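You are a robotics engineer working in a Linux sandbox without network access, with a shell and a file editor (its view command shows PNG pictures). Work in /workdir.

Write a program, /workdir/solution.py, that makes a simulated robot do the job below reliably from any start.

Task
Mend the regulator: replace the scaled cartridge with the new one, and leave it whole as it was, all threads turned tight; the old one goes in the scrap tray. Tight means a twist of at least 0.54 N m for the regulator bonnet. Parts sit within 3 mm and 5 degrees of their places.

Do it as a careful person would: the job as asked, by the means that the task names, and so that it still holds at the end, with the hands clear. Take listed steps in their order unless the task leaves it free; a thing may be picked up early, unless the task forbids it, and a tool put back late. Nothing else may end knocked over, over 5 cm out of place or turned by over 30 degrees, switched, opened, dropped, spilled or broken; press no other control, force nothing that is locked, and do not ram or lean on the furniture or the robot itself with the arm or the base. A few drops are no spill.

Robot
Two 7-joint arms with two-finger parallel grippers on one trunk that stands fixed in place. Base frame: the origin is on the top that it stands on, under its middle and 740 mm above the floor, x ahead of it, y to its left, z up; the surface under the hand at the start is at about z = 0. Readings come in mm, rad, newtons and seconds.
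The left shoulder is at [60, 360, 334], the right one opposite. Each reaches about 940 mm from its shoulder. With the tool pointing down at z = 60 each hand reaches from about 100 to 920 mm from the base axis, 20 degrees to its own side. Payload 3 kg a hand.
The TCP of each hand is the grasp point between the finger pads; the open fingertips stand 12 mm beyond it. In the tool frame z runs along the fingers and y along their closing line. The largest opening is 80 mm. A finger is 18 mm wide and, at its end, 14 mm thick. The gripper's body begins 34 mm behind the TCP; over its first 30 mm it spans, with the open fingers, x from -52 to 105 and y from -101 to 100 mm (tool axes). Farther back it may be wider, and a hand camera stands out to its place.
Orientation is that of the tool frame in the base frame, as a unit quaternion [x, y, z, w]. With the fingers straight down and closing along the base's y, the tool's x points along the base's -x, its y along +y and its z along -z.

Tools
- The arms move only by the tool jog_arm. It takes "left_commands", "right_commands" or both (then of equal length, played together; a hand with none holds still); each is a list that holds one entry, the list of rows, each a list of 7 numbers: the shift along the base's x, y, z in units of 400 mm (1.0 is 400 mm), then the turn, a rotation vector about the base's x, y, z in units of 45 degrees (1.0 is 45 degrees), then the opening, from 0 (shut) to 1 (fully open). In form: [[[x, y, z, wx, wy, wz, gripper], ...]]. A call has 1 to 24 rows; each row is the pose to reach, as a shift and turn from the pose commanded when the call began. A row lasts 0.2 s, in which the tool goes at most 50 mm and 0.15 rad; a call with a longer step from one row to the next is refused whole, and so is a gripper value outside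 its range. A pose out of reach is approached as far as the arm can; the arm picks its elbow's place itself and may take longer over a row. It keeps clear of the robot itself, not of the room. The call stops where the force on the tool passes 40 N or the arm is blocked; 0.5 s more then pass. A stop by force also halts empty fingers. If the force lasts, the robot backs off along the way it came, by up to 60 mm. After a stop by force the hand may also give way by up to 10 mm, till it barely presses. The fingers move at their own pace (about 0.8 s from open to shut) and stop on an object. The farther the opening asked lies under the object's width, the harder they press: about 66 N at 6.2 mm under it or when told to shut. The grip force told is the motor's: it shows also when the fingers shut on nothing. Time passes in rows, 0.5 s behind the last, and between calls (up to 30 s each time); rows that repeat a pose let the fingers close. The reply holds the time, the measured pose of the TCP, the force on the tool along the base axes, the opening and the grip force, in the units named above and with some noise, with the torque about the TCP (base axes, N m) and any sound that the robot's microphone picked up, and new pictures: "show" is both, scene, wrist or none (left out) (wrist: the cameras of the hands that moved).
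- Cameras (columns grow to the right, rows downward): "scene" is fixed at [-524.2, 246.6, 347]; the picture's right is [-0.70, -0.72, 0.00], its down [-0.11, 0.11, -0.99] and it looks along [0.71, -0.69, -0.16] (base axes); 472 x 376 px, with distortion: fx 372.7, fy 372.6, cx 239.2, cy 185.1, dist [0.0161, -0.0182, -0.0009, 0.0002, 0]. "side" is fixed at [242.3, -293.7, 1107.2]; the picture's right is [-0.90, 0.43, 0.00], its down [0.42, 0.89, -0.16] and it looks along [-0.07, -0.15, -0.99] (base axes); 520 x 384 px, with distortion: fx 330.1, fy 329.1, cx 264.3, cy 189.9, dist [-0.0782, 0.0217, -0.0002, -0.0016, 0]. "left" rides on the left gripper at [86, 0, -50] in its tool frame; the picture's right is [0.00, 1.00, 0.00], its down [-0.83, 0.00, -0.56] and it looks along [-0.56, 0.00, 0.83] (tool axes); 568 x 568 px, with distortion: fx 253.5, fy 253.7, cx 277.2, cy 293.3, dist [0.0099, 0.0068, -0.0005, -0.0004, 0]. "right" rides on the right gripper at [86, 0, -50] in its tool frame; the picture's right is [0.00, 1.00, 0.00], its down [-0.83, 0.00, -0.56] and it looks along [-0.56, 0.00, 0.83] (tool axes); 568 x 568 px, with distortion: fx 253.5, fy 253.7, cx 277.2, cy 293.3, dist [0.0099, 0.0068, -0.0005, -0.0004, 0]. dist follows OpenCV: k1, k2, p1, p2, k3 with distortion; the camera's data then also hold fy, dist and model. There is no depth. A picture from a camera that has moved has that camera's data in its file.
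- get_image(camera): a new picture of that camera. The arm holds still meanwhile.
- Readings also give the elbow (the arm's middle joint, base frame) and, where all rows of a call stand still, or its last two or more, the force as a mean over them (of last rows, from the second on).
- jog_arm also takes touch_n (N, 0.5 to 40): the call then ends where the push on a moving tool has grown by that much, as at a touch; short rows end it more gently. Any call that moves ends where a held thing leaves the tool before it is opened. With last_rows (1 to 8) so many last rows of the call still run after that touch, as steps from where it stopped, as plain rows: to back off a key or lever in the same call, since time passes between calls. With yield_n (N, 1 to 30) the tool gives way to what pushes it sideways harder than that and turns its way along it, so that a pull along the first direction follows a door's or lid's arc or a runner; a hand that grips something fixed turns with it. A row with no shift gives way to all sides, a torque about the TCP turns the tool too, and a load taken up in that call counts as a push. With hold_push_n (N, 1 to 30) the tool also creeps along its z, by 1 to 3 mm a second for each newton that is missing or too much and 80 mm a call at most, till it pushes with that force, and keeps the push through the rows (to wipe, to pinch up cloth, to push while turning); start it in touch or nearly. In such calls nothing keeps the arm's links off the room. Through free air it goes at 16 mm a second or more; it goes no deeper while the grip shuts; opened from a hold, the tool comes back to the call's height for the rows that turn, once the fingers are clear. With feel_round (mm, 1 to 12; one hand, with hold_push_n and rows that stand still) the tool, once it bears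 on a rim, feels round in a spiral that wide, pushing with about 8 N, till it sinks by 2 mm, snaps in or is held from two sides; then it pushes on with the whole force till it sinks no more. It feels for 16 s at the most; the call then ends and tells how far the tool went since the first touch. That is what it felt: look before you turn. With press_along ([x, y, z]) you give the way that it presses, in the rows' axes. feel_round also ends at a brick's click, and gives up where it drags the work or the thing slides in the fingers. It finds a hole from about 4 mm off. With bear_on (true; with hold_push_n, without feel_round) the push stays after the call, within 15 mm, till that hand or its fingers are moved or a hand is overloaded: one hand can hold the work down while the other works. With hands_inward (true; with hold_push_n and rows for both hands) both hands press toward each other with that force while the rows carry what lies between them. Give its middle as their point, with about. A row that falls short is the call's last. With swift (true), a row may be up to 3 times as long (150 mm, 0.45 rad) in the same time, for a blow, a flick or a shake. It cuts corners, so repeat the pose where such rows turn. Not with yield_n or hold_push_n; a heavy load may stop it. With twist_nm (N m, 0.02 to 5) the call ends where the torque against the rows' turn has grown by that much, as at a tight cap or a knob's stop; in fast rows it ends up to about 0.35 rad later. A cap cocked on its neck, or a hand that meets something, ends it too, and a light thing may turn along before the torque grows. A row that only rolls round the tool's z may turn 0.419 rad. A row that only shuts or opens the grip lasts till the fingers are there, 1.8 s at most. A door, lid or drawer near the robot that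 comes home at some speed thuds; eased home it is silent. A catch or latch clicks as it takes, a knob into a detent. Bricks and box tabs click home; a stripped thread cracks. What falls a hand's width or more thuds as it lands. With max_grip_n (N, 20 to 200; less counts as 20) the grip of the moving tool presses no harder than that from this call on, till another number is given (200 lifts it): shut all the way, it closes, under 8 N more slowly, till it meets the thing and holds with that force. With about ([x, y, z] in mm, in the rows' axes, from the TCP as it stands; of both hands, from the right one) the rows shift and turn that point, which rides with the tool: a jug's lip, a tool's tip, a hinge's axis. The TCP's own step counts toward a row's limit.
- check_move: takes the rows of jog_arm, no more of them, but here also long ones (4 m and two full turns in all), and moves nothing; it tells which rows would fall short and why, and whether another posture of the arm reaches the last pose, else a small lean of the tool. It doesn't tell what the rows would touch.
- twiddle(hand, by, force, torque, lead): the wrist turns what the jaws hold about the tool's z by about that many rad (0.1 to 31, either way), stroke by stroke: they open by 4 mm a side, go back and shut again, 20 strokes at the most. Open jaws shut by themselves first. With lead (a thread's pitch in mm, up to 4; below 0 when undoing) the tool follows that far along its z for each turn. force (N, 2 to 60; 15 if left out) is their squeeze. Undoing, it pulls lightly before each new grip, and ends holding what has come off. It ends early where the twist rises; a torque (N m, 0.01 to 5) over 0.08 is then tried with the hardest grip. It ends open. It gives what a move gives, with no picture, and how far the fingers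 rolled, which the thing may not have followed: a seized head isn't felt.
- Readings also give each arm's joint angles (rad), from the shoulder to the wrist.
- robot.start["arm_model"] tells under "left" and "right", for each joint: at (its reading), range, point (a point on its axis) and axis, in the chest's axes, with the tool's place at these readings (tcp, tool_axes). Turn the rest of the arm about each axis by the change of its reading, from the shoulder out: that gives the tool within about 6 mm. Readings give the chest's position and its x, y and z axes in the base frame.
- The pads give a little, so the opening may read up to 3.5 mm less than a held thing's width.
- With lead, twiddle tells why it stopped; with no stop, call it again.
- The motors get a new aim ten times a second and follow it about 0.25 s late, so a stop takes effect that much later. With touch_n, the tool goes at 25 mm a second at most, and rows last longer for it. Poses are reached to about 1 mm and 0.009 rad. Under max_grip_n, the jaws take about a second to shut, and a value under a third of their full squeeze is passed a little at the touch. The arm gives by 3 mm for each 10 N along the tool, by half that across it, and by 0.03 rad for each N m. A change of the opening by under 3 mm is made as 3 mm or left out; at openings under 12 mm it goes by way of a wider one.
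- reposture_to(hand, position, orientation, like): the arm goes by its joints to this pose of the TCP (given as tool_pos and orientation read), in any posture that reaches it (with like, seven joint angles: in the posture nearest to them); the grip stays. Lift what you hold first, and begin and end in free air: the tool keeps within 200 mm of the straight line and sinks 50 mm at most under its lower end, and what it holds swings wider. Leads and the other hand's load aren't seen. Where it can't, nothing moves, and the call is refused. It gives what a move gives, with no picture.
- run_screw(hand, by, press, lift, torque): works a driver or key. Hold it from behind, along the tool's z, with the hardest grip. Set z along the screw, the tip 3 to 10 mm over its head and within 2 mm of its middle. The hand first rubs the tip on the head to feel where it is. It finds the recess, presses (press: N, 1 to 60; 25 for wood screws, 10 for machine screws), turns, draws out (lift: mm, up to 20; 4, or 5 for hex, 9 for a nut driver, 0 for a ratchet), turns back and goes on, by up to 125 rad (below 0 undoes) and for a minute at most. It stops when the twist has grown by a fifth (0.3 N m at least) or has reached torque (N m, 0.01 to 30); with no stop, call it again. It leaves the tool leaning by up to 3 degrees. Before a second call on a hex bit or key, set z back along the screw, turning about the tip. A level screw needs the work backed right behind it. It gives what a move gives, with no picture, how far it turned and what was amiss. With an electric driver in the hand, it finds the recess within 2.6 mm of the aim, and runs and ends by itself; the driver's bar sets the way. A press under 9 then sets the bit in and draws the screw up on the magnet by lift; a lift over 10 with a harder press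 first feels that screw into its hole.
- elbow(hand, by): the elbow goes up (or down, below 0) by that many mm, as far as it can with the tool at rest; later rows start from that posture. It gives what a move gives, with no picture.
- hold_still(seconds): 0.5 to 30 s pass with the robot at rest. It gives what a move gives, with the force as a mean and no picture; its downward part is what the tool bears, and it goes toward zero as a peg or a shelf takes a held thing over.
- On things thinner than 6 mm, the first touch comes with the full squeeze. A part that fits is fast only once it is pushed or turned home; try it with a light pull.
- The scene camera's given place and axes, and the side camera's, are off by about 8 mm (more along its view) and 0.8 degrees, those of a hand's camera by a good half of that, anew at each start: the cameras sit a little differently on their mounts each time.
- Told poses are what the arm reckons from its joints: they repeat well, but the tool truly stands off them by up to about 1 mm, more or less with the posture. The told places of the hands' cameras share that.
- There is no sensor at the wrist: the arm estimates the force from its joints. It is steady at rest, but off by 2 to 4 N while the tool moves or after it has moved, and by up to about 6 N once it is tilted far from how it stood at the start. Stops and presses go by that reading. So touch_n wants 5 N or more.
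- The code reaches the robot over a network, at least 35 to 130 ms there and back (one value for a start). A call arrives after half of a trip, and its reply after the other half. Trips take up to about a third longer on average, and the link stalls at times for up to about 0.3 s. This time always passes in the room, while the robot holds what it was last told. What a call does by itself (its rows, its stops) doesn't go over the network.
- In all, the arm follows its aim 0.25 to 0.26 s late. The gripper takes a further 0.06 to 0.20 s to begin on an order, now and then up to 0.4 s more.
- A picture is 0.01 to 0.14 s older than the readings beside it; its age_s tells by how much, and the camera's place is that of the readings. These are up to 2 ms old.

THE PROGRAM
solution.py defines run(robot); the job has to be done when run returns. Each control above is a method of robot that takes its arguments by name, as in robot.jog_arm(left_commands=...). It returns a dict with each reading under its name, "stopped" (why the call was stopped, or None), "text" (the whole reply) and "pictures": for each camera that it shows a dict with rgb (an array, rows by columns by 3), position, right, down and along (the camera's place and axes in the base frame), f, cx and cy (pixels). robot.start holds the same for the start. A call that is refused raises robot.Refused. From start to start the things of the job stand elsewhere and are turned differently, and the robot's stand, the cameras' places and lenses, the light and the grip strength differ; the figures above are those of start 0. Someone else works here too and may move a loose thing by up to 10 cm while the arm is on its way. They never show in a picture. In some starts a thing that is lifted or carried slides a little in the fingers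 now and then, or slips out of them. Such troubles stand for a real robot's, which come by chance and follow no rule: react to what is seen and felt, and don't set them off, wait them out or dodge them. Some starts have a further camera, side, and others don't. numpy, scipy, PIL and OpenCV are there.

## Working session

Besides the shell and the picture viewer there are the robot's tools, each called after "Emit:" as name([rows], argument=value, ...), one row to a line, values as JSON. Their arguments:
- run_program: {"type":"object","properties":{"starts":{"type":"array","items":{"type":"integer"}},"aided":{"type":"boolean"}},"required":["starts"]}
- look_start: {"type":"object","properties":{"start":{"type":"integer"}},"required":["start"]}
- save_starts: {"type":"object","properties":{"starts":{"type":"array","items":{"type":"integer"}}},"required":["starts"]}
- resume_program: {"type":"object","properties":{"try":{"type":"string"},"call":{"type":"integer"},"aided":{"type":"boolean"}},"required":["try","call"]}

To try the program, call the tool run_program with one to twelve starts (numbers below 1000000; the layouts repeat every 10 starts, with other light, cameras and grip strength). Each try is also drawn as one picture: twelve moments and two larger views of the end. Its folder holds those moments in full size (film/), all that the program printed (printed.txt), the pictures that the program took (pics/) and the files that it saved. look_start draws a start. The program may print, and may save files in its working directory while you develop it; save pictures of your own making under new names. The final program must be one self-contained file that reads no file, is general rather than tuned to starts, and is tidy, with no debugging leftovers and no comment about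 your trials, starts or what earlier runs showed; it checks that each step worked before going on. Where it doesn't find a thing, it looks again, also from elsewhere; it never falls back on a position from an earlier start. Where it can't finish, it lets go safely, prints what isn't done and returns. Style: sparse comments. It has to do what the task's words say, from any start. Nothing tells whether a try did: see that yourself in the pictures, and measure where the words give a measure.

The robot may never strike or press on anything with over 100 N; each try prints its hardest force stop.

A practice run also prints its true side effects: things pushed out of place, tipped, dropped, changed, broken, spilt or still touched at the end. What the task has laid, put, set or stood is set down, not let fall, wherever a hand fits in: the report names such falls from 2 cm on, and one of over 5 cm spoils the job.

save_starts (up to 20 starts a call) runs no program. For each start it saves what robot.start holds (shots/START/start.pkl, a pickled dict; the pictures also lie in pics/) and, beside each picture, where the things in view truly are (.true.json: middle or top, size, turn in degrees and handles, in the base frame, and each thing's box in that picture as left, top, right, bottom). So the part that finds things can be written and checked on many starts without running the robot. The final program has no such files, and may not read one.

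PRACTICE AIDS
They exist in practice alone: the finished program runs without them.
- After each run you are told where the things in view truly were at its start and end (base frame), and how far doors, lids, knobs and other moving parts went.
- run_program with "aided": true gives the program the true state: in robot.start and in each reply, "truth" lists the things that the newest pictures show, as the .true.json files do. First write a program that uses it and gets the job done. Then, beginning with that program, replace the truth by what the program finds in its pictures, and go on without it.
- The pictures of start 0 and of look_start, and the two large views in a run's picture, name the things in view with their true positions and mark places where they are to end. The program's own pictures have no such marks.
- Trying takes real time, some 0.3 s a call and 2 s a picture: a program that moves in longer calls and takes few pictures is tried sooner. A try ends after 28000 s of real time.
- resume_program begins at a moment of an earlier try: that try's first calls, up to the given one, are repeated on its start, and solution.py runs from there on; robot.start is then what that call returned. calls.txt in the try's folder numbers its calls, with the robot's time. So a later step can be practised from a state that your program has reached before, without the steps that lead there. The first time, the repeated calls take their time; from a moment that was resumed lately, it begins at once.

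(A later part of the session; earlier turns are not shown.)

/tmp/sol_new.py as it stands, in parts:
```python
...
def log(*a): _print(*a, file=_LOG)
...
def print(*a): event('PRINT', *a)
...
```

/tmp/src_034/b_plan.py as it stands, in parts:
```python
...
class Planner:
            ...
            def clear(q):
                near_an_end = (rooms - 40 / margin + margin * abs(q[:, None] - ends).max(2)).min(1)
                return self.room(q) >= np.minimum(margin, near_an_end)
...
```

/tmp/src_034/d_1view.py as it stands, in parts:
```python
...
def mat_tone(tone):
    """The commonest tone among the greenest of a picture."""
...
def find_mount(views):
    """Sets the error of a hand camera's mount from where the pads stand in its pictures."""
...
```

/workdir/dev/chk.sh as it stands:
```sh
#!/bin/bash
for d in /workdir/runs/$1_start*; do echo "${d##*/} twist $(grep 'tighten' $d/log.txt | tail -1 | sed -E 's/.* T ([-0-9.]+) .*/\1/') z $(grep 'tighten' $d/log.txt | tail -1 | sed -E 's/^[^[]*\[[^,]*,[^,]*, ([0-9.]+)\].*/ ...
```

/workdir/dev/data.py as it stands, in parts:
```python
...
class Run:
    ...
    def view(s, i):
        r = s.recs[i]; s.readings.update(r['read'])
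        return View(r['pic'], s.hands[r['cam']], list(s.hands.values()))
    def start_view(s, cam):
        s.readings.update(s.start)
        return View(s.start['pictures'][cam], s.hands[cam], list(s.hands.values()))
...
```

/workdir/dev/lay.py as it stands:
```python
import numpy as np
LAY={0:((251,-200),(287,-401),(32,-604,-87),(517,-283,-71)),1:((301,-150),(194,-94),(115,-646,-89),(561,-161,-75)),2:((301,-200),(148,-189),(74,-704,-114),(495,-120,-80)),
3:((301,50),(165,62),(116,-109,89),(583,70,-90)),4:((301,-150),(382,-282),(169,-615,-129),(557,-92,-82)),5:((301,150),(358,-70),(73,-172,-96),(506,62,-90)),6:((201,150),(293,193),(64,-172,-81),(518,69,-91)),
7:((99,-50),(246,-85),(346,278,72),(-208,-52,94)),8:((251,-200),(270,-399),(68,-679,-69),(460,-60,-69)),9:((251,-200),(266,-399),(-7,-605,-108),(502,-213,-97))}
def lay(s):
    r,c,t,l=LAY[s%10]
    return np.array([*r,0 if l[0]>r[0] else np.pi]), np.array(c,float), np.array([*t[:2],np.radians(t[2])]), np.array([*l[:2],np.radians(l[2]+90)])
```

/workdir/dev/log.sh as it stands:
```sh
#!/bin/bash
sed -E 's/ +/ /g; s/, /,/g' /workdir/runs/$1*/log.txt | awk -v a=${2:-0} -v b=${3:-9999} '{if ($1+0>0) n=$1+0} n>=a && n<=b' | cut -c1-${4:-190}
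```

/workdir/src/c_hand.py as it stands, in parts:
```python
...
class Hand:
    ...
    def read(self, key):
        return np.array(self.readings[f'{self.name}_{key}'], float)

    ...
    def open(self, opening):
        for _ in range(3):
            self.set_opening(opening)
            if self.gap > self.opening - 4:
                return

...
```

```bash
cd /workdir; dev/chk.sh 034; dev/log.sh 034_start202 0 62 200; ls runs/034_start202 | head -80 | tr '\n' ' '; ls runs/034_start202/pics | head -20
```

```text
034_start200 twist 0.92 z 120.8 springprobe 132.2 | 
034_start201 twist 1.25 z 121.3 springprobe 133.0 | 
034_start202 twist  z  springprobe  | 61 regulator or the scrap tray is not to be seen;112 regulator or the scrap tray is not to be seen;163 regulator or the scrap tray is not to be seen;214 regulator or the scrap tray is not to be seen;2
034_start203 twist 1.12 z 120.9 springprobe 132.8 | 127 new cartridge is not where it was;
034_start204 twist 1.04 z 121.6 springprobe 132.5 | 
034_start205 twist 1.03 z 120.9 springprobe 132.5 | 151 spring slipped out of the fingers;229 spring cannot be taken all the way;
034_start206 twist 0.93 z 121.0 springprobe 132.5 | 
034_start207 twist 0.88 z 120.4 springprobe 132.3 | 214 bonnet has been moved;
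034_start208 twist 0.84 z 120.7 springprobe 132.8 | 
034_start209 twist 0.87 z 121.3 springprobe 132.7 | 131 new cartridge has been moved;
034_start214 twist 1.07 z 120.6 springprobe 132.4 | 180 bonnet has been moved;
034_start217 twist 0.93 z 120.3 springprobe 132.6 | 100 spring slipped out of the fingers;
1 survey>go r t1 [387.1,-557.5,440.5] y-0.0 F [-0.6,0.6,0.2] T -0.37 g 80.0 
2 survey r t3 [387.5,-557.4,440.2] y90.1 F [-1.1,1.2,0.6] T 0.0 g 80.0 
3 survey PIC p01 
4 survey r t6 [387.3,-557.1,439.8] y-180.0 F [-0.5,1.0,0.5] T -0.16 g 80.0 
5 survey PIC p02 
6 survey>go l t8 [523.6,-19.1,440.1] y0.1 F [-0.7,0.0,-0.5] T -0.04 g 80.0 
7 survey l t10 [523.3,-19.6,439.6] y-90.0 F [-1.3,1.5,-0.2] T 0.07 g 80.0 
8 survey PIC p03 
9 survey l t12 [523.5,-19.6,439.7] y179.9 F [-1.2,1.2,-1.0] T 0.02 g 80.0 
10 survey PIC p04 
 # read False [ 296. -192. 0.] None None
 # station l [150. 0. 400.] yaw 0.00 lean 0.00 sweep 0.0 room 87
11 survey>visit>travel l t20 cpu5.8 [417.8,-49.5,445.6] y-134.4 F [-2.5,1.2,-0.2] T 0.01 g 80.0 dev 0.19 
12 survey>visit>travel l t22 [318.8,-50.5,443.3] y-88.9 F [-1.0,1.3,-0.1] T -0.02 g 80.0 dev 0.03 
13 survey>visit>travel l t24 [230.1,-31.8,428.5] y-43.6 F [-1.2,0.7,-0.9] T -0.04 g 80.0 dev 0.05 
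14 survey>visit>travel l t26 [150.2,0.2,399.4] y-0.0 F [-1.8,0.2,-0.2] T -0.03 g 80.0 dev 0.06 
15 survey PIC p05 
 # read False None None None
 # station l [ 280. -130. 400.] yaw 1.57 lean 0.00 sweep 0.0 room 48
16 survey>visit>travel l t34 cpu5.2 [170.3,-29.1,404.0] y-54.9 F [-2.0,0.6,-1.6] T -0.06 g 80.0 dev 0.01 
17 survey>visit>travel l t36 [194.6,-56.8,401.7] y-109.4 F [-0.2,0.1,-0.6] T 0.04 g 80.0 dev 0.02 
18 survey>visit>travel l t38 [222.0,-84.1,396.0] y-163.1 F [-2.2,0.6,0.0] T 0.11 g 80.0 dev 0.04 
19 survey>visit>travel l t40 [250.6,-107.9,394.0] y143.2 F [-1.1,0.8,-0.4] T 0.07 g 80.0 dev 0.01 
20 survey>visit>travel l t42 [279.4,-130.0,400.1] y90.0 F [-1.7,1.8,-1.1] T -0.03 g 80.0 dev 0.07 
21 survey PIC p06 
 # read False None None None
 # station l [280. 130. 400.] yaw -1.57 lean 0.00 sweep 0.0 room 84
22 survey>visit>travel l t50 cpu5.8 [295.9,-40.2,392.2] y149.8 F [-1.1,-0.1,-0.9] T -0.04 g 80.0 dev 0.00 
23 survey>visit>travel l t52 [292.7,46.6,398.9] y-151.1 F [-1.2,0.9,0.6] T 0.02 g 80.0 dev 0.05 
24 survey>visit>travel l t54 [279.7,129.6,400.2] y-89.8 F [-1.1,-0.1,-1.0] T -0.03 g 80.0 dev 0.05 
25 survey PIC p07 
 # read False None None None
 # station l [410. -0. 400.] yaw 3.14 lean 0.00 sweep 0.0 room 91
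26 survey>visit>travel l t63 cpu6.0 [341.8,65.4,410.4] y-134.8 F [-2.0,2.0,-0.9] T 0.07 g 80.0 dev 0.04 
27 survey>visit>travel l t65 [410.3,0.0,400.3] y179.9 F [-1.7,0.1,-0.6] T 0.11 g 80.0 dev 0.03 
28 survey PIC p08 
 # read False None None None
 # station r [ 150. -280. 400.] yaw 0.00 lean 0.00 sweep 0.0 room 38
29 survey>visit>retire>travel l t73 cpu6.6 [464.7,-15.1,429.4] y-179.5 F [-1.0,0.5,-0.5] T 0.08 g 80.0 dev 0.02 
30 survey>visit>retire>travel l t74 [524.3,-20.0,439.6] y179.9 F [-1.6,1.2,-1.4] T 0.04 g 80.0 dev 0.00 
31 survey>visit>travel r t76 [349.9,-444.7,455.8] y137.3 F [-0.2,0.0,0.6] T -0.06 g 80.0 dev 0.01 
32 survey>visit>travel r t78 [285.9,-359.9,456.8] y93.9 F [-0.1,0.1,0.1] T -0.09 g 80.0 dev 0.00 
33 survey>visit>travel r t80 [213.6,-306.3,437.3] y48.4 F [-0.1,0.2,0.1] T -0.06 g 80.0 dev 0.01 
34 survey>visit>travel r t83 [149.9,-279.8,399.5] y-0.1 F [-0.4,-1.0,0.7] T -0.07 g 80.0 dev 0.02 
35 survey PIC p09 
 # read False None None None
 # station r [ 280. -410. 400.] yaw 1.57 lean 0.00 sweep 0.0 room 66
36 survey>visit>travel r t92 cpu6.8 [223.3,-329.3,408.0] y45.5 F [0.0,0.6,0.5] T -0.08 g 80.0 dev 0.00 
37 survey>visit>travel r t94 [280.2,-409.9,400.3] y90.2 F [0.3,1.0,-0.4] T -0.2 g 80.0 dev 0.01 
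38 survey PIC p10 
 # read False None None None
 # station r [ 280. -150. 400.] yaw -1.57 lean 0.00 sweep 0.0 room 53
39 survey>visit>travel r t103 cpu7.4 [308.8,-335.5,404.4] y150.7 F [-0.8,0.4,-0.3] T -0.19 g 80.0 dev 0.01 
40 survey>visit>travel r t105 [310.9,-246.0,404.3] y-149.4 F [-0.6,-1.2,-0.3] T -0.04 g 80.0 dev 0.01 
41 survey>visit>travel r t106 [279.8,-149.3,399.7] y-89.8 F [0.7,-0.1,0.8] T -0.07 g 80.0 dev 0.02 
42 survey PIC p11 
 # read False [ 304. -192. 0.] None None
 # station r [ 410. -280. 400.] yaw 3.14 lean 0.00 sweep 0.0 room 76
43 survey>visit>travel r t117 cpu8.1 [410.4,-279.7,400.2] y179.8 F [-0.6,1.8,0.2] T 0.08 g 80.0 dev 0.03 
44 survey PIC p12 
 # read False [ 304. -192. 0.] None None
 # station l [150. 280. 400.] yaw 0.00 lean 0.00 sweep 0.0 room 38
45 survey>visit>retire>travel r t127 cpu8.8 [423.8,-421.4,423.3] y179.5 F [-1.6,1.4,0.1] T -0.24 g 80.0 dev 0.01 
46 survey>visit>retire>travel r t129 [387.3,-557.7,440.5] y179.8 F [-0.7,1.3,0.2] T -0.15 g 80.0 dev 0.01 
47 survey>visit>travel l t131 [381.2,95.9,513.9] y-119.9 F [-1.3,-0.2,-0.4] T 0.03 g 80.0 dev 0.00 
48 survey>visit>travel l t133 [244.8,207.2,495.1] y-58.4 F [-2.1,0.9,-0.4] T 0.01 g 80.0 dev 0.01 
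49 survey>visit>travel l t135 [149.8,279.4,400.2] y0.3 F [-1.6,1.2,-0.4] T 0.08 g 80.0 dev 0.02 
50 survey PIC p13 
 # read False [ 304. -192. 0.] None None
 # station l [280. 150. 400.] yaw 1.57 lean 0.00 sweep 0.0 room 74
51 survey>visit>travel l t146 cpu9.0 [203.3,214.0,417.9] y46.7 F [-1.6,1.5,-1.3] T 0.03 g 80.0 dev 0.00 
52 survey>visit>travel l t148 [280.2,150.1,399.9] y90.0 F [-0.7,0.6,-1.0] T 0.03 g 80.0 dev 0.03 
53 survey PIC p14 
 # read False [ 304. -192. 0.] None None
 # station l [280. 410. 400.] yaw -1.57 lean 0.00 sweep 0.0 room 69
54 survey>visit>travel l t158 cpu8.8 [298.6,219.5,411.2] y45.8 F [-1.8,1.2,-1.3] T -0.07 g 80.0 dev 0.00 
55 survey>visit>travel l t160 [303.2,287.5,414.8] y0.8 F [-1.9,1.1,-2.7] T 0.12 g 80.0 dev 0.03 
56 survey>visit>travel l t162 [296.8,352.2,411.3] y-44.2 F [-1.1,0.3,-0.5] T 0.1 g 80.0 dev 0.02 
57 survey>visit>travel l t164 [280.1,410.4,399.6] y-90.1 F [-1.7,0.7,-0.3] T 0.13 g 80.0 dev 0.03 
58 survey PIC p15 
 # read False None None None
 # station l [410. 280. 400.] yaw 3.14 lean 0.00 sweep 0.0 room 93
59 survey>visit>travel l t176 cpu10.4 [349.1,359.5,408.5] y-134.7 F [-1.3,1.3,-0.2] T 0.04 g 80.0 dev 0.01 
60 survey>visit>travel l t178 [410.4,280.0,399.6] y179.7 F [-1.4,1.0,-0.9] T 0.1 g 80.0 dev 0.05 
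61 survey PIC p16 
 # read False None None None
!! 61 TROUBLE the regulator or the scrap tray is not to be seen
 # read False None None None
 # station l [150. 0. 400.] yaw 0.00 lean 0.00 sweep 0.0 room 87
62 survey>visit>travel l t207 cpu26.6 [377.0,186.7,403.0] y-135.3 F [-0.8,-0.1,-0.3] T 0.09 g 80.0 dev 0.01 
calls.txt film film.png log.txt p00.pkl p01.pkl p02.pkl p03.pkl p04.pkl p05.pkl p06.pkl p07.pkl p08.pkl p09.pkl p10.pkl p100.pkl p11.pkl p12.pkl p13.pkl p14.pkl p15.pkl p16.pkl p17.pkl p18.pkl p19.pkl p20.pkl p21.pkl p22.pkl p23.pkl p24.pkl p25.pkl p26.pkl p27.pkl p28.pkl p29.pkl p30.pkl p31.pkl p32.pkl p33.pkl p34.pkl p35.pkl p36.pkl p37.pkl p38.pkl p39.pkl p40.pkl p41.pkl p42.pkl p43.pkl p44.pkl p45.pkl p46.pkl p47.pkl p48.pkl p49.pkl p50.pkl p51.pkl p52.pkl p53.pkl p54.pkl p55.pkl p56.pkl p57.pkl p58.pkl p59.pkl p60.pkl p61.pkl p62.pkl p63.pkl p64.pkl p65.pkl p66.pkl p67.pkl p68.pkl p69.pkl p70.pkl p71.pkl p72.pkl p73.pkl p74.pkl 000_left.json
000_left.png
000_right.json
000_right.png
000_scene.json
000_scene.png
000_side.json
000_side.png
003_right.json
003_right.png
006_right.json
006_right.png
009_left.json
009_left.png
012_left.json
012_left.png
019_left.json
019_left.png
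027_left.json
027_left.png
```

```bash
cd /workdir; cat src/d_1view.py src/d_2things.py
```

```text
# Pictures

def disc(radius):
    return cv2.getStructuringElement(cv2.MORPH_ELLIPSE, (2 * int(radius) + 1,) * 2)


def mat_tone(tone):
    """The commonest tone among the greenest of a picture."""
    tones = cv2.GaussianBlur(tone, (0, 0), 2)[::4, ::4].reshape(-1, 3)
    tones = tones[tones[:, 2] > min(3.3, np.median(tones[:, 2]) - 0.1)]
    mat = np.median(tones[np.argsort(tones[:, 0] + 0.3 * tones[:, 1])[:len(tones) // 40]], 0)
    for _ in range(6):
        away = norm(tones[:, :2] - mat[:2])
        mat = np.median(tones[away < away.min() + 0.09], 0)
    return mat if mat[0] < 0.02 and mat[1] < -0.05 else np.float32([-0.17, -0.23, 4.7])


class View:
    """A hand camera's picture. Colours are judged against the green mat, which cancels light and colour cast."""

    def __init__(self, picture, hand, hands):
        self.hand, self.rgb = hand, np.asarray(picture['rgb'])
        self.axes = np.array([picture[key] for key in ('right', 'down', 'along')], float)
        self.focal = np.array([picture['f'], picture.get('fy', picture['f'])])
        self.middle = np.array([picture['cx'], picture['cy']])
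        self.lens = np.array(picture.get('dist', np.zeros(5)), float)
        self.tool, self.gap = self.axes.T @ hand.camera_axes, hand.gap
        self.origin = hand.pos + self.tool @ hand.camera_place
        pixels = np.mgrid[1.5:self.rgb.shape[0]:4, 1.5:self.rgb.shape[1]:4][::-1].transpose(1, 2, 0)
        bent = (pixels - self.middle) / self.focal
        flat = cv2.undistortPoints(bent.reshape(-1, 1, 2), np.eye(3), self.lens).reshape(pixels.shape)
        self.rays = unit(flat @ self.axes[:2] + self.axes[2])
        self.clear = self.full_size(~self.on_robot(hands) & (flat[..., 1] < 0.7))
        self.scale = self.focal[0] / self.origin[2]
        self.layers = self.tell_colours()

    def closed(self, image, millimetres):
        return cv2.morphologyEx(image, cv2.MORPH_CLOSE, disc(1 + millimetres * self.scale))

    def tell_colours(self):
        red, green, blue = np.moveaxis(np.log(cv2.GaussianBlur(np.float32(self.rgb), (0, 0), 0.7) + 4), 2, 0)
        tone = np.stack([red - green, blue - green, green], 2)
        red, blue, light = np.moveaxis(tone - mat_tone(tone), 2, 0)
        grey = np.log(cv2.GaussianBlur(self.rgb.mean(2, np.float32), (0, 0), 0.6) + 25)
        fine = (self.closed(grey, 2.5) + self.closed(-grey, 2.5)) / (0.72 + self.scale / 2)
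        tinted = np.maximum(ramp(np.hypot(red, blue), 0.07, 0.19), ramp(light, -1.5, -2.0))
        thing = self.closed(np.maximum(tinted, ramp(fine, 0.09, 0.18)), 2.5)
        brass, glare = tinted * ramp(red - blue, 0.35, 0.65), ramp(self.rgb[..., 0], 225, 245)
        brass = np.maximum(brass, glare * cv2.dilate(brass, disc(1 + 7 * self.scale)))
        black, white = ramp(light, -0.45, -1.0), tinted * (1 - brass) * ramp(light, -0.15, 0.2)
        bluish = ramp(blue - red, 0.2, 0.45)
        return {'thing': thing, 'mat': 1 - thing, 'wiry': self.closed(ramp(fine, 0.07, 0.2), 6), 'black': black, 'lit': 1 - black,
                'white': white, 'dull': 1 - white, 'brass': brass, 'plain': 1 - brass, 'grey': thing * (1 - brass),
                'brown': np.maximum(tinted * ramp(red - blue, 0.13, 0.27), black * (1 - bluish)),
                'motley': self.closed(np.max([bluish, ramp(light, -0.2, -0.7) * tinted, brass], 0), 8)}

    def project(self, points, mount=None):
        """Pixels of points, with the error of the camera's mount taken out."""
        mount = self.hand.mount if mount is None else mount
        local = ((points - self.origin) @ self.axes.T - mount[:3]) @ Rotation.from_rotvec(mount[3:] / 300).as_matrix()
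        x, y = np.clip(np.moveaxis(local[..., :2], -1, 0) / np.maximum(local[..., 2], 1e-3), -1.6, 1.6)
        k1, k2, p1, p2, k3 = self.lens
        r2 = x * x + y * y
        scale = 1 + r2 * (k1 + r2 * (k2 + r2 * k3))
        return np.stack([x * scale + 2 * p1 * x * y + p2 * (r2 + 2 * x * x),
                         y * scale + 2 * p2 * x * y + p1 * (r2 + 2 * y * y)], -1) * self.focal + self.middle

    def full_size(self, mask):
        return cv2.resize(np.float32(mask), self.rgb.shape[1::-1])

    def on_robot(self, hands):
        """Which rays meet the robot itself or what it holds."""
        post = np.linspace((0, 0, 100), (-180, 0, 1000), 30)
        balls = [np.c_[post, np.full(30, 28)], [[0, 0, 30, 58], [25, 0, 95, 42], [-35, 0, 95, 42], [-80, 0, 95, 42]]]
        for hand in hands:
            arm = hand.arm
            balls.append(np.c_[arm.balls(hand.q)[0], arm.radius][~arm.load & ~arm.finger])
            balls.append([[*at(arm.shoulder, 60) - [back, 0, 0], 88] for back in (0, 70)])
            for side in (-1, 1):
                finger = [(0, side * (hand.gap / 2 + out), z) for out, z in ((6, 4), (8, -9), (14, -22), (20, -34))]
                balls.append(np.c_[hand.pos + finger @ hand.rot.T, [13, 14, 15, 17]])
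            if hand.part:
                along = np.linspace(8, hand.part.height - 8, 5)[:, None] - hand.part.hold
                load = hand.grasp.point + along * hand.grasp.axis
                balls.append(np.c_[hand.pos + load @ hand.rot.T, np.full(5, hand.part.radius + 5)])
        balls = np.vstack(balls)
        centres = balls[:, :3] - self.origin
        keep = norm(centres) > balls[:, 3] + 22
        return (self.rays @ centres[keep].T > np.sqrt(norm(centres[keep]) ** 2 - balls[keep, 3] ** 2)).any(2)

    def sample(self, image, pixels):
        """The image at the pixels, which are rows of points; 0 outside it."""
        rows = np.float32(pixels)
        return np.vstack([cv2.remap(image, rows[i:i + 30000], None, cv2.INTER_LINEAR) for i in range(0, len(rows), 30000)])

    def edges(self, points, outward, reach, inner, outer, masked=True):
        """Looks outward from each point for the step from the inner layer to the outer; gives places, directions and weights."""
        pixels = self.project(points)
        ways = unit(self.project(points + outward) - pixels)
        steps = np.arange(-reach - 3, reach + 3.1, 0.25)
        lines = pixels[:, None] + steps[:, None] * ways[:, None]
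        images = self.layers[inner], self.layers[outer], self.clear
        inside, outside, clear = (np.cumsum(self.sample(image, lines), 1) for image in images)
        contrast = (inside[:, 12:-12] - inside[:, :-24]) * (outside[:, 24:] - outside[:, 12:-12]) / 144
        if masked:
            contrast *= clear[:, 24:] - clear[:, :-24] > 23
        best = np.argmax(contrast - 0.1 * abs(steps[12:-12]) / reach, 1)
        return pixels + (steps[12 + best, None] + 0.125) * ways, ways, ramp(contrast.max(1), 0.25, 0.6)

    def pads(self):
        """Points on the edges of the black finger pads, and their outward directions."""
        sides = [((9, 2.5, 9.3), (9, 7.5, 9.3), (0, 0, 1)), ((-9, 2.5, -4.9), (-9, 7.5, -4.9), (0, 0, -1)),
                 ((9, 8.8, -3), (9, 8.8, 8), (0, 1, 0)), ((5, 8.7, -4.9), (-6, 8.7, -4.9), (0, 1, 0)),
                 ((-9, 0.4, -4), (-9, 0.4, -1), (0, -1, 0))]
        points = np.vstack([np.linspace(a, b, 5) for a, b, _ in sides]) + [0, self.gap / 2, 0]
        outward = np.repeat([way for _, _, way in sides], 5, 0)
        points, outward = (np.vstack([half, half * [1, -1, 1]]) for half in (points, outward))
        return self.origin + (points - self.hand.camera_place) @ self.tool.T, outward @ self.tool.T


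def find_mount(views):
    """Sets the error of a hand camera's mount from where the pads stand in its pictures."""
    def likeness(mount):
        return sum(way * view.sample(view.layers['lit'], view.project(points + 2 * way * outward, mount)[None]).sum()
                   for view, (points, outward) in zip(views, rims) for way in (-1, 1))
    rims, hand = [view.pads() for view in views], views[0].hand
    shifts = product(range(-16, 17, 2), range(-16, 17, 2), range(-24, 25, 6))
    hand.mount = max((np.r_[shift, np.zeros(3)] for shift in shifts), key=likeness)
    for reach in (6, 4, 2):
        found = [view.edges(*rim, reach, 'black', 'lit', False) for view, rim in zip(views, rims)]

        def misses(mount):
            return np.concatenate([weights * np.arcsinh(((view.project(points, mount) - pixels) * ways).sum(1))
                                   for view, (points, _), (pixels, ways, weights) in zip(views, rims, found)])
        hand.mount = least_squares(lambda mount: np.r_[misses(mount) / len(views) ** 0.5, mount / [4, 4, 8, 1.2, 1.2, 1.5]],
                                   hand.mount, loss='soft_l1').x


# What the things look like. A look gives, for a view and some poses, groups of points with the layer expected there.

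def lattice(xs, ys, z):
    return np.array([(x, y, z) for x in xs for y in ys], float)


def border(half_x, half_y, z, count, share=0.9):
    """Points along the sides of a rectangle, and their outward directions."""
    along = np.linspace(-share, share, count)
    sides = [(lattice([way * half_x], along * half_y, z), (way, 0, 0)) for way in (-1, 1)]
    sides += [(lattice(along[::2] * half_x, [way * half_y], z), (0, way, 0)) for way in (-1, 1)]
    return np.vstack([points for points, _ in sides]), np.vstack([np.tile(way, (len(points), 1)) for points, way in sides])


def rigid_look(*groups):
    def look(view, poses):
        return [(layer, points @ spin(poses[:, 2]).transpose(0, 2, 1) + (poses * [1, 1, 0])[:, None]) for layer, points in groups]
    return look


def on_leaflet(points):
    """Points of the leaflet's sloping face, given from its middle, upward and sideways."""
    return points[:, :1] * [0.451, 0, 0.892] + points * [0, 1, 0] + [-29, 0, 132.5]


REGULATOR_LOOK = rigid_look(('brass', np.vstack([lattice([0], (-80, -60, -35, 35, 60, 80), 48), np.outer((70, 100, 125), UP)])),
                            ('grey', lattice((-34, 34), (-120, -90, -60, 60, 90, 120), 5)), ('mat', border(56, 146, 3, 7)[0]))
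TRAY_LOOK = rigid_look(('grey', border(42, 57, 20, 5)[0]), ('thing', lattice((-20, 20), (-30, 0, 30), 4)),
                       ('mat', border(58, 73, 20, 5)[0]))
LEAFLET_LOOK = rigid_look(('white', on_leaflet(border(135, 197, 0, 7)[0])), ('dull', on_leaflet(border(162, 224, 0, 7)[0])),
                          ('mat', lattice([-112], np.linspace(-200, 200, 7), 0)))


def plate_rim(view, pose):
    points, outward = border(45, 130, 5, 40, 0.96)
    points, outward = placed(points, pose), outward @ spin(pose[2]).T
    points[((view.origin - points) * outward).sum(1) > 0, 2] = 0
    return points, outward


def leaflet_rim(view, pose):
    points, outward = border(148.5, 210, 0, 30)
    return placed(on_leaflet(points), pose), (on_leaflet(points + outward) - on_leaflet(points)) @ spin(pose[2]).T


@lru_cache(None)
def silhouettes(part, distance):
    """Points spread evenly over a part's outline, and their outward directions, for each angle between its axis (x) and the line
    of sight (in the plane of x and y); they are counted from its middle."""
    rings = np.vstack([np.linspace(a, b, int(2 * norm(np.subtract(a, b))) + 2) for a, b in zip(part.profile, part.profile[1:])])
    circle = axis_of(np.arange(120) * TURN / 120, 0)[:, [2, 0, 1]]
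    surface = (rings[:, None, :1] - part.height / 2) * [1, 0, 0] + rings[:, None, 1:] * circle
    points, outward = [], []
    for angle in np.arange(0, np.pi + 0.01, SIGHT_STEP):
        plane, shade = np.array([axis_of(angle - UPRIGHT, 0), UP]), np.zeros((400, 600), np.uint8)
        flat = 5 * surface @ plane.T / (1 + surface @ axis_of(angle, 0) / distance)[..., None] + (300, 200)
        for ring in np.int32(np.round(flat)):
            cv2.fillConvexPoly(shade, ring, 1)
        shade = cv2.morphologyEx(shade, cv2.MORPH_CLOSE, disc(3))
        contour = max(cv2.findContours(shade, cv2.RETR_EXTERNAL, cv2.CHAIN_APPROX_NONE)[0], key=len)[:, 0]
        picks = np.arange(72) * len(contour) // 72
        points.append(surface.reshape(-1, 3)[cKDTree(flat.reshape(-1, 2)).query(contour[picks])[1]])
        outward.append(unit((np.roll(contour, -8, 0) - np.roll(contour, 8, 0))[picks] @ [[0, 1.0], [-1, 0]]) @ plane)
    return np.array(points), np.array(outward)


def round_rim(part, stance, stride=1):
    """A part's outline as a view sees it, and its outward directions; a pose is that of its held point."""
    def rim(view, poses):
        axis = axis_of(poses[..., 2], stance[0])
        middle = poses * [1, 1, 0] + stance[1] * UP + (part.height / 2 - part.hold) * axis
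        sight = middle - view.origin
        points, outward = silhouettes(part, min((125, 220, 450), key=lambda distance: abs(np.log(distance / norm(sight).mean()))))
        across = unit(np.cross(sight, axis) + 1e-6 * view.axes[0])
        frame = np.stack([axis, np.cross(axis, across), across], -2)
        angle = np.round(np.arccos(np.clip((unit(sight) * axis).sum(-1), -1, 1)) / SIGHT_STEP).astype(int)
        return middle[..., None, :] + points[angle, ::stride] @ frame, outward[angle, ::stride] @ frame
    return rim


def round_look(part, stance):
    rim = round_rim(part, stance, 4)

    def look(view, poses):
        points, outward = rim(view, poses)
        core = (points[:, ::3] + 2 * points.mean(1, keepdims=True)) / 3
        groups = [('unknown', np.hstack([points - 3 * outward, core])), (part.colour, points - 4 * outward),
                  ('ground', points + 4 * outward)]
        if part in (NEW, OLD):
            stem = (poses * [1, 1, 0] + stance[1] * UP)[:, None] + 3 * outward[:, ::5]
            groups.append(('brass' if part is NEW else 'plain', stem))
        return groups
    return look


def match(views, look, poses):
    """How well the views together agree with a thing at each of the poses, from 0 to 1."""
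    hits = seen = 0
    for view in views:
        groups = [(layer, view.project(points)) for layer, points in look(view, poses)]
        clear = [view.sample(view.clear, pixels) for _, pixels in groups]
        shown = [view.sample(view.layers[layer], pixels) for layer, pixels in groups]
        hits = hits + np.array([(values * free).mean(1) for values, free in zip(shown, clear)])
        seen = seen + np.array([free.mean(1) for free in clear])
    return (hits / (seen + 0.15 * np.maximum(1 - seen, 0) + 1e-6)).prod(0) * ramp(seen.mean(0), 0.3, 0.85)


def search(views, look, places, yaws):
    """The best score and pose among these places and yaws."""
    best = 0.0, np.zeros(3)
    for yaw, first in product(yaws, range(0, len(places), 2000)):
        poses = np.insert(np.float64(places[first:first + 2000]), 2, yaw, 1)
        scores = match(views, look, poses)
        best = max(best, (scores.max(), poses[scores.argmax()]), key=lambda found: found[0])
    return best


def grid(centre, reach, step):
    line = np.arange(-reach, reach + 0.1, step)
    return np.stack(np.meshgrid(line + centre[0], line + centre[1], indexing='ij'), -1)


def trace(views, rim, pose, layers, reaches):
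    """Fits a thing's pose to the step between two layers at its rim; also gives the share of the rim that agrees."""
    scale = np.array([1, 1, 50, 1.0])
    start = state = np.r_[pose, 0] * scale
    for reach in reaches:
        pose = (state / scale)[:3]
        rims = [rim(view, pose) for view in views]
        own = [(points - at(pose, 0)) @ spin(pose[2]) for points, _ in rims]
        found = [view.edges(*seen, reach, *layers) for view, seen in zip(views, rims)]
        weights = np.concatenate([weights for _, _, weights in found])

        def misses(state):
            return np.concatenate([((view.project(placed(points, state / scale)) - pixels) * ways).sum(1) + state[3]
                                   for view, points, (pixels, ways, _) in zip(views, own, found)])

        def costs(state):
            return np.r_[weights * np.arcsinh(misses(state) / max(0.7, reach / 4)), (state - start) / [20, 20, 20, 1]]
        state = least_squares(costs, state, loss='soft_l1').x
    return (state / scale)[:3], np.mean(weights * (abs(misses(state)) < 2))


def find_part(views, part, stances, places, yaws):
    """The best score and Place for a part, with its held point over one of these places."""
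    best = 0.0, None
    near = [cv2.dilate(view.layers['unknown'] * view.clear, disc(1 + 22 * view.scale)) for view in views]
    for stance in stances:
        upright, points = stance[0] == UPRIGHT, np.insert(places, 2, stance[1], 1)[:, None]
        likely = places[np.max([view.sample(image, view.project(points))[:, 0] for view, image in zip(views, near)], 0) > 0.7]
        look = round_look(part, stance)
        score, pose = search(views, look, likely, [0] if upright else yaws)
        if score > 0.15:
            turns = [0] if upright else pose[2] + np.linspace(-0.2, 0.2, 7)
            score, pose = search(views, look, grid(pose, 4, 1).reshape(-1, 2), turns)
        if score > best[0]:
            best = score, Place(pose[:2], pose[2], *stance)
    return best
```

```bash
cd /workdir; cat src/d_3bench.py; cat dev/data.py dev/mont.py | head -80
```

```text
class Bench:
    """What is known of the bench and the things on it. places holds the loose parts, also those in the regulator."""
    CELL = 8

    def __init__(self, hands):
        self.fixed = {'stand': stand_shape([hand.arm for hand in hands])}
        self.cells = grid((200, 0), 1000, self.CELL)
        self.bare, self.seen = np.zeros((2, 2, *self.cells.shape[:2]), bool)
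        self.clutter = np.zeros_like(self.bare[0])
        self.regulator = self.tray = self.leaflet = self.top = None
        self.places, self.stack, self.missing = {}, set(), {}

    @property
    def shapes(self):
        shapes = {**self.fixed, **{part.name: part_shape(part, place) for part, place in self.places.items()}}
        if self.regulator is not None:
            shapes['regulator'] = union(regulator_shape(self.regulator), *(shapes.pop(part.name) for part in self.stack))
            shapes['walls'] = walls_shape(self.regulator)
        if self.tray is not None:
            shapes['tray'] = tray_shape(self.tray)
        if self.leaflet is not None:
            shapes['leaflet'] = leaflet_shape(self.leaflet)
        return shapes

    def apart(self, places, but=(), z=15):
        """How far places on the bench are from the known things."""
        return union(*(shape for name, shape in self.shapes.items() if name not in but))(np.insert(places, 2, z, -1))

    def way_out(self, part):
        """The small shift that takes a part farthest from the things that it is close to."""
        shifts = 2 * np.array(SEARCH)
        rooms = self.apart((middle_of(part, self.places[part]) + shifts)[:, :2], [part.name])
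        return shifts[np.argmax(np.minimum(rooms, part.height / 2 + 8))]

    def in_sight(self, origin, places):
        way = np.linspace(np.insert(places, 2, 20, -1), origin, 40)[5:]
        return self.apart(way[..., :2], [part.name for part in self.places], way[..., 2]).min(0) > 8

    def inside(self, mask):
        """How deep each cell lies in a mask."""
        return np.minimum(cv2.distanceTransform(np.uint8(mask), cv2.DIST_L2, 3), len(mask)) * self.CELL

    def lookup(self, table, places):
        cell = np.clip(np.round((places[..., :2] - self.cells[0, 0]) / self.CELL).astype(int), 0, len(table) - 1)
        return table[cell[..., 0], cell[..., 1]]

    def put(self, part, place):
        self.take(part)
        self.places[part] = place

    def seat(self, part, foot):
        self.put(part, Place(self.regulator[:2], 0.0, UPRIGHT, foot + part.hold))
        self.stack.add(part)

    def take(self, part):
        self.places.pop(part, None)
        self.missing.pop(part, None)
        self.stack.discard(part)

    def foot(self, part):
        return self.places[part].z - part.hold if part in self.stack else np.inf

    def lose(self, part, xy, stray=20):
        """A part that may have strayed onto the open regulator counts as standing high on it."""
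        self.take(part)
        if norm(xy - self.regulator[:2]) < stray and BONNET not in self.stack:
            self.seat(part, part.seat + 30)
        self.missing[part] = xy

    def carve(self, views):
        """Notes where the views show that there is nothing on the mat, and nothing a little above it."""
        for view, (level, z) in product(views, enumerate((0, 22))):
            pixels = view.project(np.insert(self.cells, 2, z, 2))
            self.bare[level] |= view.sample(cv2.erode(view.layers['mat'] * view.clear, disc(1)), pixels) > 0.6
            self.seen[level] |= view.sample(view.clear, pixels) > 0.5
        self.clutter = binary_opening(self.clutter & ~self.bare.all(0), np.ones((2, 2)))
        side = self.inside(~self.clutter) - self.inside(self.clutter) + self.CELL * (self.clutter - 0.5)
        self.fixed['clutter'] = lambda p: prism(self.lookup(side, p), p[..., 2] - 28)

    def read(self, views):
        """Maps the bare mat and looks for the large things; True if all of them are found."""
        self.regulator = self.tray = self.leaflet = None
        self.carve(views)
        _, labels, stats, _ = cv2.connectedComponentsWithStats(cv2.morphologyEx(np.uint8(self.bare[0]), cv2.MORPH_OPEN, disc(2)))
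        areas = stats[1:, cv2.CC_STAT_AREA]
        if not len(areas):
            return False
        mat = np.uint8(np.isin(labels, 1 + np.nonzero(areas > 0.15 * areas.max())[0]))
        self.top = cv2.fillConvexPoly(np.zeros_like(mat), cv2.convexHull(cv2.findNonZero(mat)), 1) > 0
        depth = self.inside(self.top & ~self.bare[0]) * self.seen[0]

        def find(look, deep, yaws, least):
            score, pose = search(views, look, self.cells[(depth > deep) & (self.apart(self.cells, ['walls']) > 30)], yaws)
            near = grid(pose, 8, 4).reshape(-1, 2)
            return search(views, look, near, pose[2] + np.linspace(-0.1, 0.1, 5))[1] if score > least else None
        self.regulator = find(REGULATOR_LOOK, 25, np.arange(24) * np.pi / 24 - np.pi / 2, 0.36)
        self.leaflet = find(LEAFLET_LOOK, 50, np.arange(48) * TURN / 48, 0.25)
        if self.leaflet is not None:
            self.leaflet = trace(views, leaflet_rim, self.leaflet, ('white', 'mat'), (12, 6, 4))[0]
            if self.regulator is not None and (self.leaflet - self.regulator)[:2] @ axis_of(self.regulator[2], 0)[:2] < 0:
                self.regulator[2] += np.pi
        self.tray = find(TRAY_LOOK, 25, np.arange(12) * np.pi / 12, 0.55)
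        return all(pose is not None for pose in (self.regulator, self.tray, self.leaflet))

    def note_clutter(self, views):
        """Whatever else these views show on the mat counts as a low obstacle."""
        unknown = (self.inside(self.top) > 30) & (self.apart(self.cells) > 20) & (norm(self.cells - self.places[NEW].xy) > 60)
        cells = self.cells[unknown]
        for view in views:
            shown = view.sample(view.clear, view.project(np.insert(cells, 2, 0, 1))[:, None])[:, 0] > 0.5
            self.clutter[unknown] |= shown & self.in_sight(view.origin, cells)
        self.carve(views)

    def see_regulator(self, views):
        """Places the regulator more closely by its base plate."""
        places = grid(self.regulator, 16, 2).reshape(-1, 2)
        _, pose = search(views, REGULATOR_LOOK, places, self.regulator[2] + np.linspace(-0.1, 0.1, 5))
        pose, share = trace(views, plate_rim, pose, ('grey', 'mat'), (14, 8, 4, 3))
        if share < 0.15 or norm(pose[:2] - self.regulator[:2]) > 25:
            raise Trouble('the regulator is not seen clearly')
        self.move_regulator(pose)

    def move_regulator(self, pose):
        self.regulator = pose
        for part in self.stack:
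            self.places[part] = self.places[part]._replace(xy=pose[:2])

    def see_tray(self, view):
        """Places the tray afresh, unless the hand's load hides it."""
        if view.sample(view.clear, view.project(np.insert(grid(self.tray, 55, 11), 2, 20, -1))).mean() < 0.7:
            return
        places = grid(self.tray, 132, 4).reshape(-1, 2)
        score, pose = search([view], TRAY_LOOK, places, self.tray[2] + np.linspace(-0.75, 0.75, 13))
        if score < 0.3:
            raise Trouble('the scrap tray is not where it was')
        self.tray = pose

    def explain(self, view, part):
        """Tells in a view the things that are unknown, or may be the part, from the ground on which it may show."""
        heights = np.r_[0:80:10, 80:min(280, view.origin[2] - 30):25][:, None, None, None]
        points = view.origin + view.rays * (heights - view.origin[2]) / np.minimum(view.rays[..., 2:], -0.05)
        met = {name: np.array([shape(level) < 2 for level in points]) for name, shape in self.shapes.items() if name != part.name}
        off = ~self.lookup(self.top, points[0])
        covered = view.full_size(np.any(list(met.values()), (0, 1)) | off)
        hidden = view.full_size(np.any([hits[4 if name == 'leaflet' else 1:].any(0) for name, hits in met.items()], 0) | off)
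        view.clear = np.minimum(view.clear, 1 - view.full_size(np.any([hits[6:] for hits in met.values()], (0, 1))))
        unknown = np.maximum(view.closed(view.layers['thing'], 9) * (1 - covered), view.layers[part.colour] * (1 - hidden))
        view.layers['unknown'] = cv2.morphologyEx(unknown, cv2.MORPH_OPEN, disc(0.5 + 4.5 * view.scale))
        view.layers['ground'] = np.maximum(view.layers['mat'], 0.7 * np.maximum(hidden, covered * (1 - unknown)))

    def seek(self, part, views, near, reach, stances, yaws=ANY_YAW, shunned=()):
        """The best score and Place for a part within reach of a place; it may also be on the regulator's plate or in the tray."""
        for view in views:
            self.explain(view, part)
        places = grid(near, reach, 4).reshape(-1, 2)
        places = places[self.lookup(self.top, places)]
        places = places[(self.apart(places, [part.name]) > -8) & np.all([norm(places - xy) > 40 for xy in shunned], 0)]
        floor = RAISED * (union(regulator_shape(self.regulator), tray_shape(self.tray))(np.insert(places, 2, 2, 1)) < 0)
        return max((find_part(views, part, [(rise, z + level) for rise, z in stances], places[floor == level], yaws)
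                    for level in np.unique(floor)), key=lambda found: found[0], default=(0.0, None))

    def identify(self, part, views, near):
        """The score, Place and kind of what looks like a part; it may be another one that has been knocked there."""
        score, place = self.seek(part, views, near, 80, part.stances)
        found = [(score, place, part)]
        for other, was in self.places.items():
            if place and other not in self.stack and other.radius >= part.radius:
                stayed, _ = self.seek(other, views, was.xy, 8, other.stances)
                score, there = self.seek(other, views, place.xy, 56, other.stances)
                if score > max(stayed, 0.5) and norm(middle_of(other, there) - middle_of(part, place)) < 30:
                    found.append((score - 0.1, there, other))
        return max(found, key=lambda entry: entry[0])

    def is_bare(self, view, xy):
        pixels = view.project(np.insert(grid(xy, 40, 5), 2, 0, -1))
        return (view.sample(view.layers['thing'] * view.clear, pixels) > 0.95).mean() < 0.12

    def spots(self, hands):
        """Places to park a part, those first that have the most free room round them for these hands."""
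        shapes = self.shapes
        cells = self.cells[::2, ::2][((self.inside(self.bare.all(0)) > 60) & (self.apart(self.cells) > 60))[::2, ::2]]
        tall = union(*(shapes[name] for name in ('stand', 'walls', 'leaflet') if name in shapes))
        ease = [tall(np.insert(cells, 2, 150, 1)) - 110, self.apart(cells) - 10, self.lookup(self.inside(self.top), cells)]
        for hand in hands:
            reach = norm(cells - hand.arm.shoulder[:2])
            ease += [reach - 260, 800 - reach]
        return cells[np.argsort(norm(cells - self.regulator[:2]) / 10 - np.minimum(np.min(ease, 0), 115))]
import sys, glob, pickle, time, re, types, numpy as np
sys.path.insert(0,'/workdir/dev')
import os
SRC=os.environ.get('SRC','/workdir/src')
for _f in ['a_head','b_plan','c_hand']+[x.split('/')[-1][:-3] for x in sorted(glob.glob(SRC+'/d_*.py'))]:
    exec(compile(open(f'{SRC}/{_f}.py').read(), _f, 'exec'))
from lay import lay
np.set_printoptions(precision=2, suppress=True, linewidth=200)
class Run:
    def __init__(s, d, most=60):
        s.d = d; s.n = int(d.split('start')[-1]); s.reg, s.new, s.tray, s.leaf = lay(s.n)
        s.start = pickle.load(open(glob.glob(d+'/p00*.pkl')[0], 'rb'))
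        s.readings = dict(s.start); robot = types.SimpleNamespace(start=s.start)
        s.hands = {h: Hand(robot, h, s.readings) for h in ('right', 'left')}
        s.files = sorted([f for f in glob.glob(d+'/p*.pkl') if 'p00' not in f], key=lambda f: int(re.findall(r'p(\d+)\.pkl', f)[0]))
        s.recs = [pickle.load(open(f, 'rb')) for f in s.files[:most]]
    def view(s, i):
        r = s.recs[i]; s.readings.update(r['read'])
        return View(r['pic'], s.hands[r['cam']], list(s.hands.values()))
    def start_view(s, cam):
        s.readings.update(s.start)
        return View(s.start['pictures'][cam], s.hands[cam], list(s.hands.values()))
    def idx(s, word): return [i for i, r in enumerate(s.recs) if word in r['who']]
    def true(s, i, name):
        for t in s.recs[i]['truth'] or []:
            if name in t['name']: return t
def runs(*pats):
    for p in pats or ('009*', '011*'):
        for d in sorted(glob.glob('/workdir/runs/'+p)): yield Run(d)
def big(v, k=2): return cv2.resize(np.ascontiguousarray(v.rgb[:, :, ::-1].astype(np.uint8)), None, fx=k, fy=k, interpolation=cv2.INTER_CUBIC)
def dots(im, v, pts, col=(0,255,255), k=2, r=1):
    for p in v.project(np.array(pts, float).reshape(-1, 3)):
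        if np.isfinite(p).all() and abs(p).max() < 3000: cv2.circle(im, tuple((((p+.5)*k-.5)*16).astype(int)), r*16, col, -1, cv2.LINE_AA, 4)
def crop(im, v, c, half, k=2):
    u = (v.project(np.array(c, float))*k).astype(int); pad = cv2.copyMakeBorder(im, *[3000]*4, cv2.BORDER_CONSTANT)
    u = np.clip(u, -2000, 3000) + 3000
    return pad[u[1]-half:u[1]+half, u[0]-half:u[0]+half].copy()
from mont import mont
def calibrate(r):
    for cam in ('right', 'left'):
        find_mount([r.start_view(cam)] + [r.view(i) for i in r.idx('survey') if r.recs[i]['cam'] == cam])
def tactile(r):
    L = [l for l in open(r.d + '/log.txt') if 'unscrew>grip' in l]
    P = np.array([eval(re.search(r'\[[^\]]*\]', l).group(0)) for l in L[3:]])
    return P[:, :2].mean(0) if len(P) else np.zeros(2)
def setdowns(r):
    out={}
    try: L=open(r.d+'/log.txt').read().split('\n')
    except: return out
    for l in L:
        if 'park>set_down>feel' in l and 'STOP' in l and not l.startswith('!!'):
            g=float(re.search(r' g ([\d.]+)',l).group(1)); out['bonnet' if g>29 else 'spring']=np.array(eval(re.search(r'\[[^\]]*\]', l).group(0)))[:2]
    return out
def rebuild(r):
    """Bench as the survey gave it."""
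    H=list(r.hands.values()); b=Bench(H); f='/tmp/cache_'+r.d.split('/')[-1]+'.pkl'; keys='bare seen top regulator tray leaflet'.split()
    V=[r.start_view(c) for c in ("right","left")]+[r.view(i) for i in r.idx("survey")][:4]; b.V=V
    if os.path.exists(f):
        c=pickle.load(open(f,'rb'))
        for h,m in zip(H,c['mount']): h.mount=m
        for k in keys: setattr(b,k,c[k])
    else:
        calibrate(r); b.read(V); pickle.dump({'mount':[h.mount for h in H],**{k:getattr(b,k) for k in keys}},open(f,'wb'))
    for p in (OLD,SPRING,BONNET): b.seat(p,p.seat)
    b.put(NEW,Place(r.new,0,UPRIGHT,53.5)); b.note_clutter(V); return b
NAMES={NEW:'new cartridge',OLD:'scaled cartridge',SPRING:'regulator spring',BONNET:'regulator bonnet'}
def sync(r,i,b,target):
    """Puts the parts where they were last truly seen."""
    seen=r.recs[i]['seen']
    for p,nm in NAMES.items():
        b.take(p); t=seen.get(nm)
        if p is target or not t: continue
        c=np.array(t['centre'])
        if norm(c[:2]-b.regulator[:2])<10: b.seat(p,p.seat)
        elif t.get('tilt',0)<20 and c[2]<50: b.put(p,Place(c[:2],0,UPRIGHT,p.hold))
def middle(part,place): return at(place.xy,place.z)+(part.height/2-part.hold)*axis_of(place.yaw,place.rise)
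import sys, cv2, numpy as np, pickle, os
def load(f):
    if f.endswith('.pkl'): return pickle.load(open(f,'rb'))['pic']['rgb'][:,:,::-1].copy()
    return cv2.imread(f)
```

```bash
cd /workdir; cat dev/mont.py | tail -20; cat > /tmp/v1.py <<'E'
exec(open('/workdir/dev/data.py').read())
r=Run('/workdir/runs/034_start202',16); H=list(r.hands.values())
V=[r.start_view(c) for c in ('right','left')]+[r.view(i) for i in range(16)]
for h in H: find_mount([v for v in V[:6] if v.hand is h]); print(h.name,h.mount)
rows=[]
for k in (0,1,2,3,4,5,10,11):
    v=V[k]; rgb=np.float32(v.rgb); red, green, blue = np.moveaxis(np.log(cv2.GaussianBlur(rgb, (0, 0), 0.7) + 4), 2, 0)
    print(k,v.hand.name,mat_tone(np.stack([red - green, blue - green, green], 2)))
    L=np.uint8(255*np.dstack([v.layers['mat'],v.layers['white'],v.layers['brass']])*(0.3+0.7*v.clear[...,None]))
    rows.append(cv2.resize(np.vstack([v.rgb[:,:,::-1],L]),None,fx=0.7,fy=0.7,interpolation=cv2.INTER_AREA))
cv2.imwrite('/workdir/view/s202.png',np.vstack([np.hstack(rows[:4]),np.hstack(rows[4:])]))
print(r.reg,r.tray,r.leaf)
E
python3 /tmp/v1.py
```

```text
import sys, cv2, numpy as np, pickle, os
def load(f):
    if f.endswith('.pkl'): return pickle.load(open(f,'rb'))['pic']['rgb'][:,:,::-1].copy()
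    return cv2.imread(f)
def mont(ims, out, cols=3, size=None, labels=None):
    hs=max(i.shape[0] for i in ims); ws=max(i.shape[1] for i in ims)
    cells=[]
    for k,i in enumerate(ims):
        c=np.zeros((hs,ws,3),np.uint8); c[:i.shape[0],:i.shape[1]]=i
        if size: c=cv2.resize(c,(size,int(size*hs/ws)),interpolation=cv2.INTER_CUBIC if size>ws else cv2.INTER_AREA)
        if labels: cv2.putText(c,labels[k],(3,16),0,0.55,(0,255,255),1,cv2.LINE_AA)
        cells.append(c)
    while len(cells)%cols: cells.append(np.zeros_like(cells[0]))
    cv2.imwrite(out,np.vstack([np.hstack(cells[i:i+cols]) for i in range(0,len(cells),cols)]))
if __name__=='__main__':
    out,cols,size=sys.argv[1],int(sys.argv[2]),int(sys.argv[3]); fs=sys.argv[4:]
    mont([load(f) for f in fs],out,cols,size or None,['/'.join(f.split('/')[-3:]).replace('/pics','')[-34:] for f in fs])
right [ 0.58 -0.04  3.77 -0.2   0.68  1.35]
left [ 1.74 -4.6   3.83  0.48 -0.32 -1.18]
0 right [-0.13 -0.22  4.74]
1 left [-0.17 -0.23  4.7 ]
2 right [-0.12 -0.22  4.76]
3 right [-0.12 -0.21  4.73]
4 left [-0.17 -0.23  4.7 ]
5 left [-0.17 -0.23  4.7 ]
10 right [-0.15 -0.22  4.78]
11 right [-0.13 -0.23  4.57]
[ 301 -200    0] [  74.   -704.     -1.99] [ 495.   -120.      0.17]
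```

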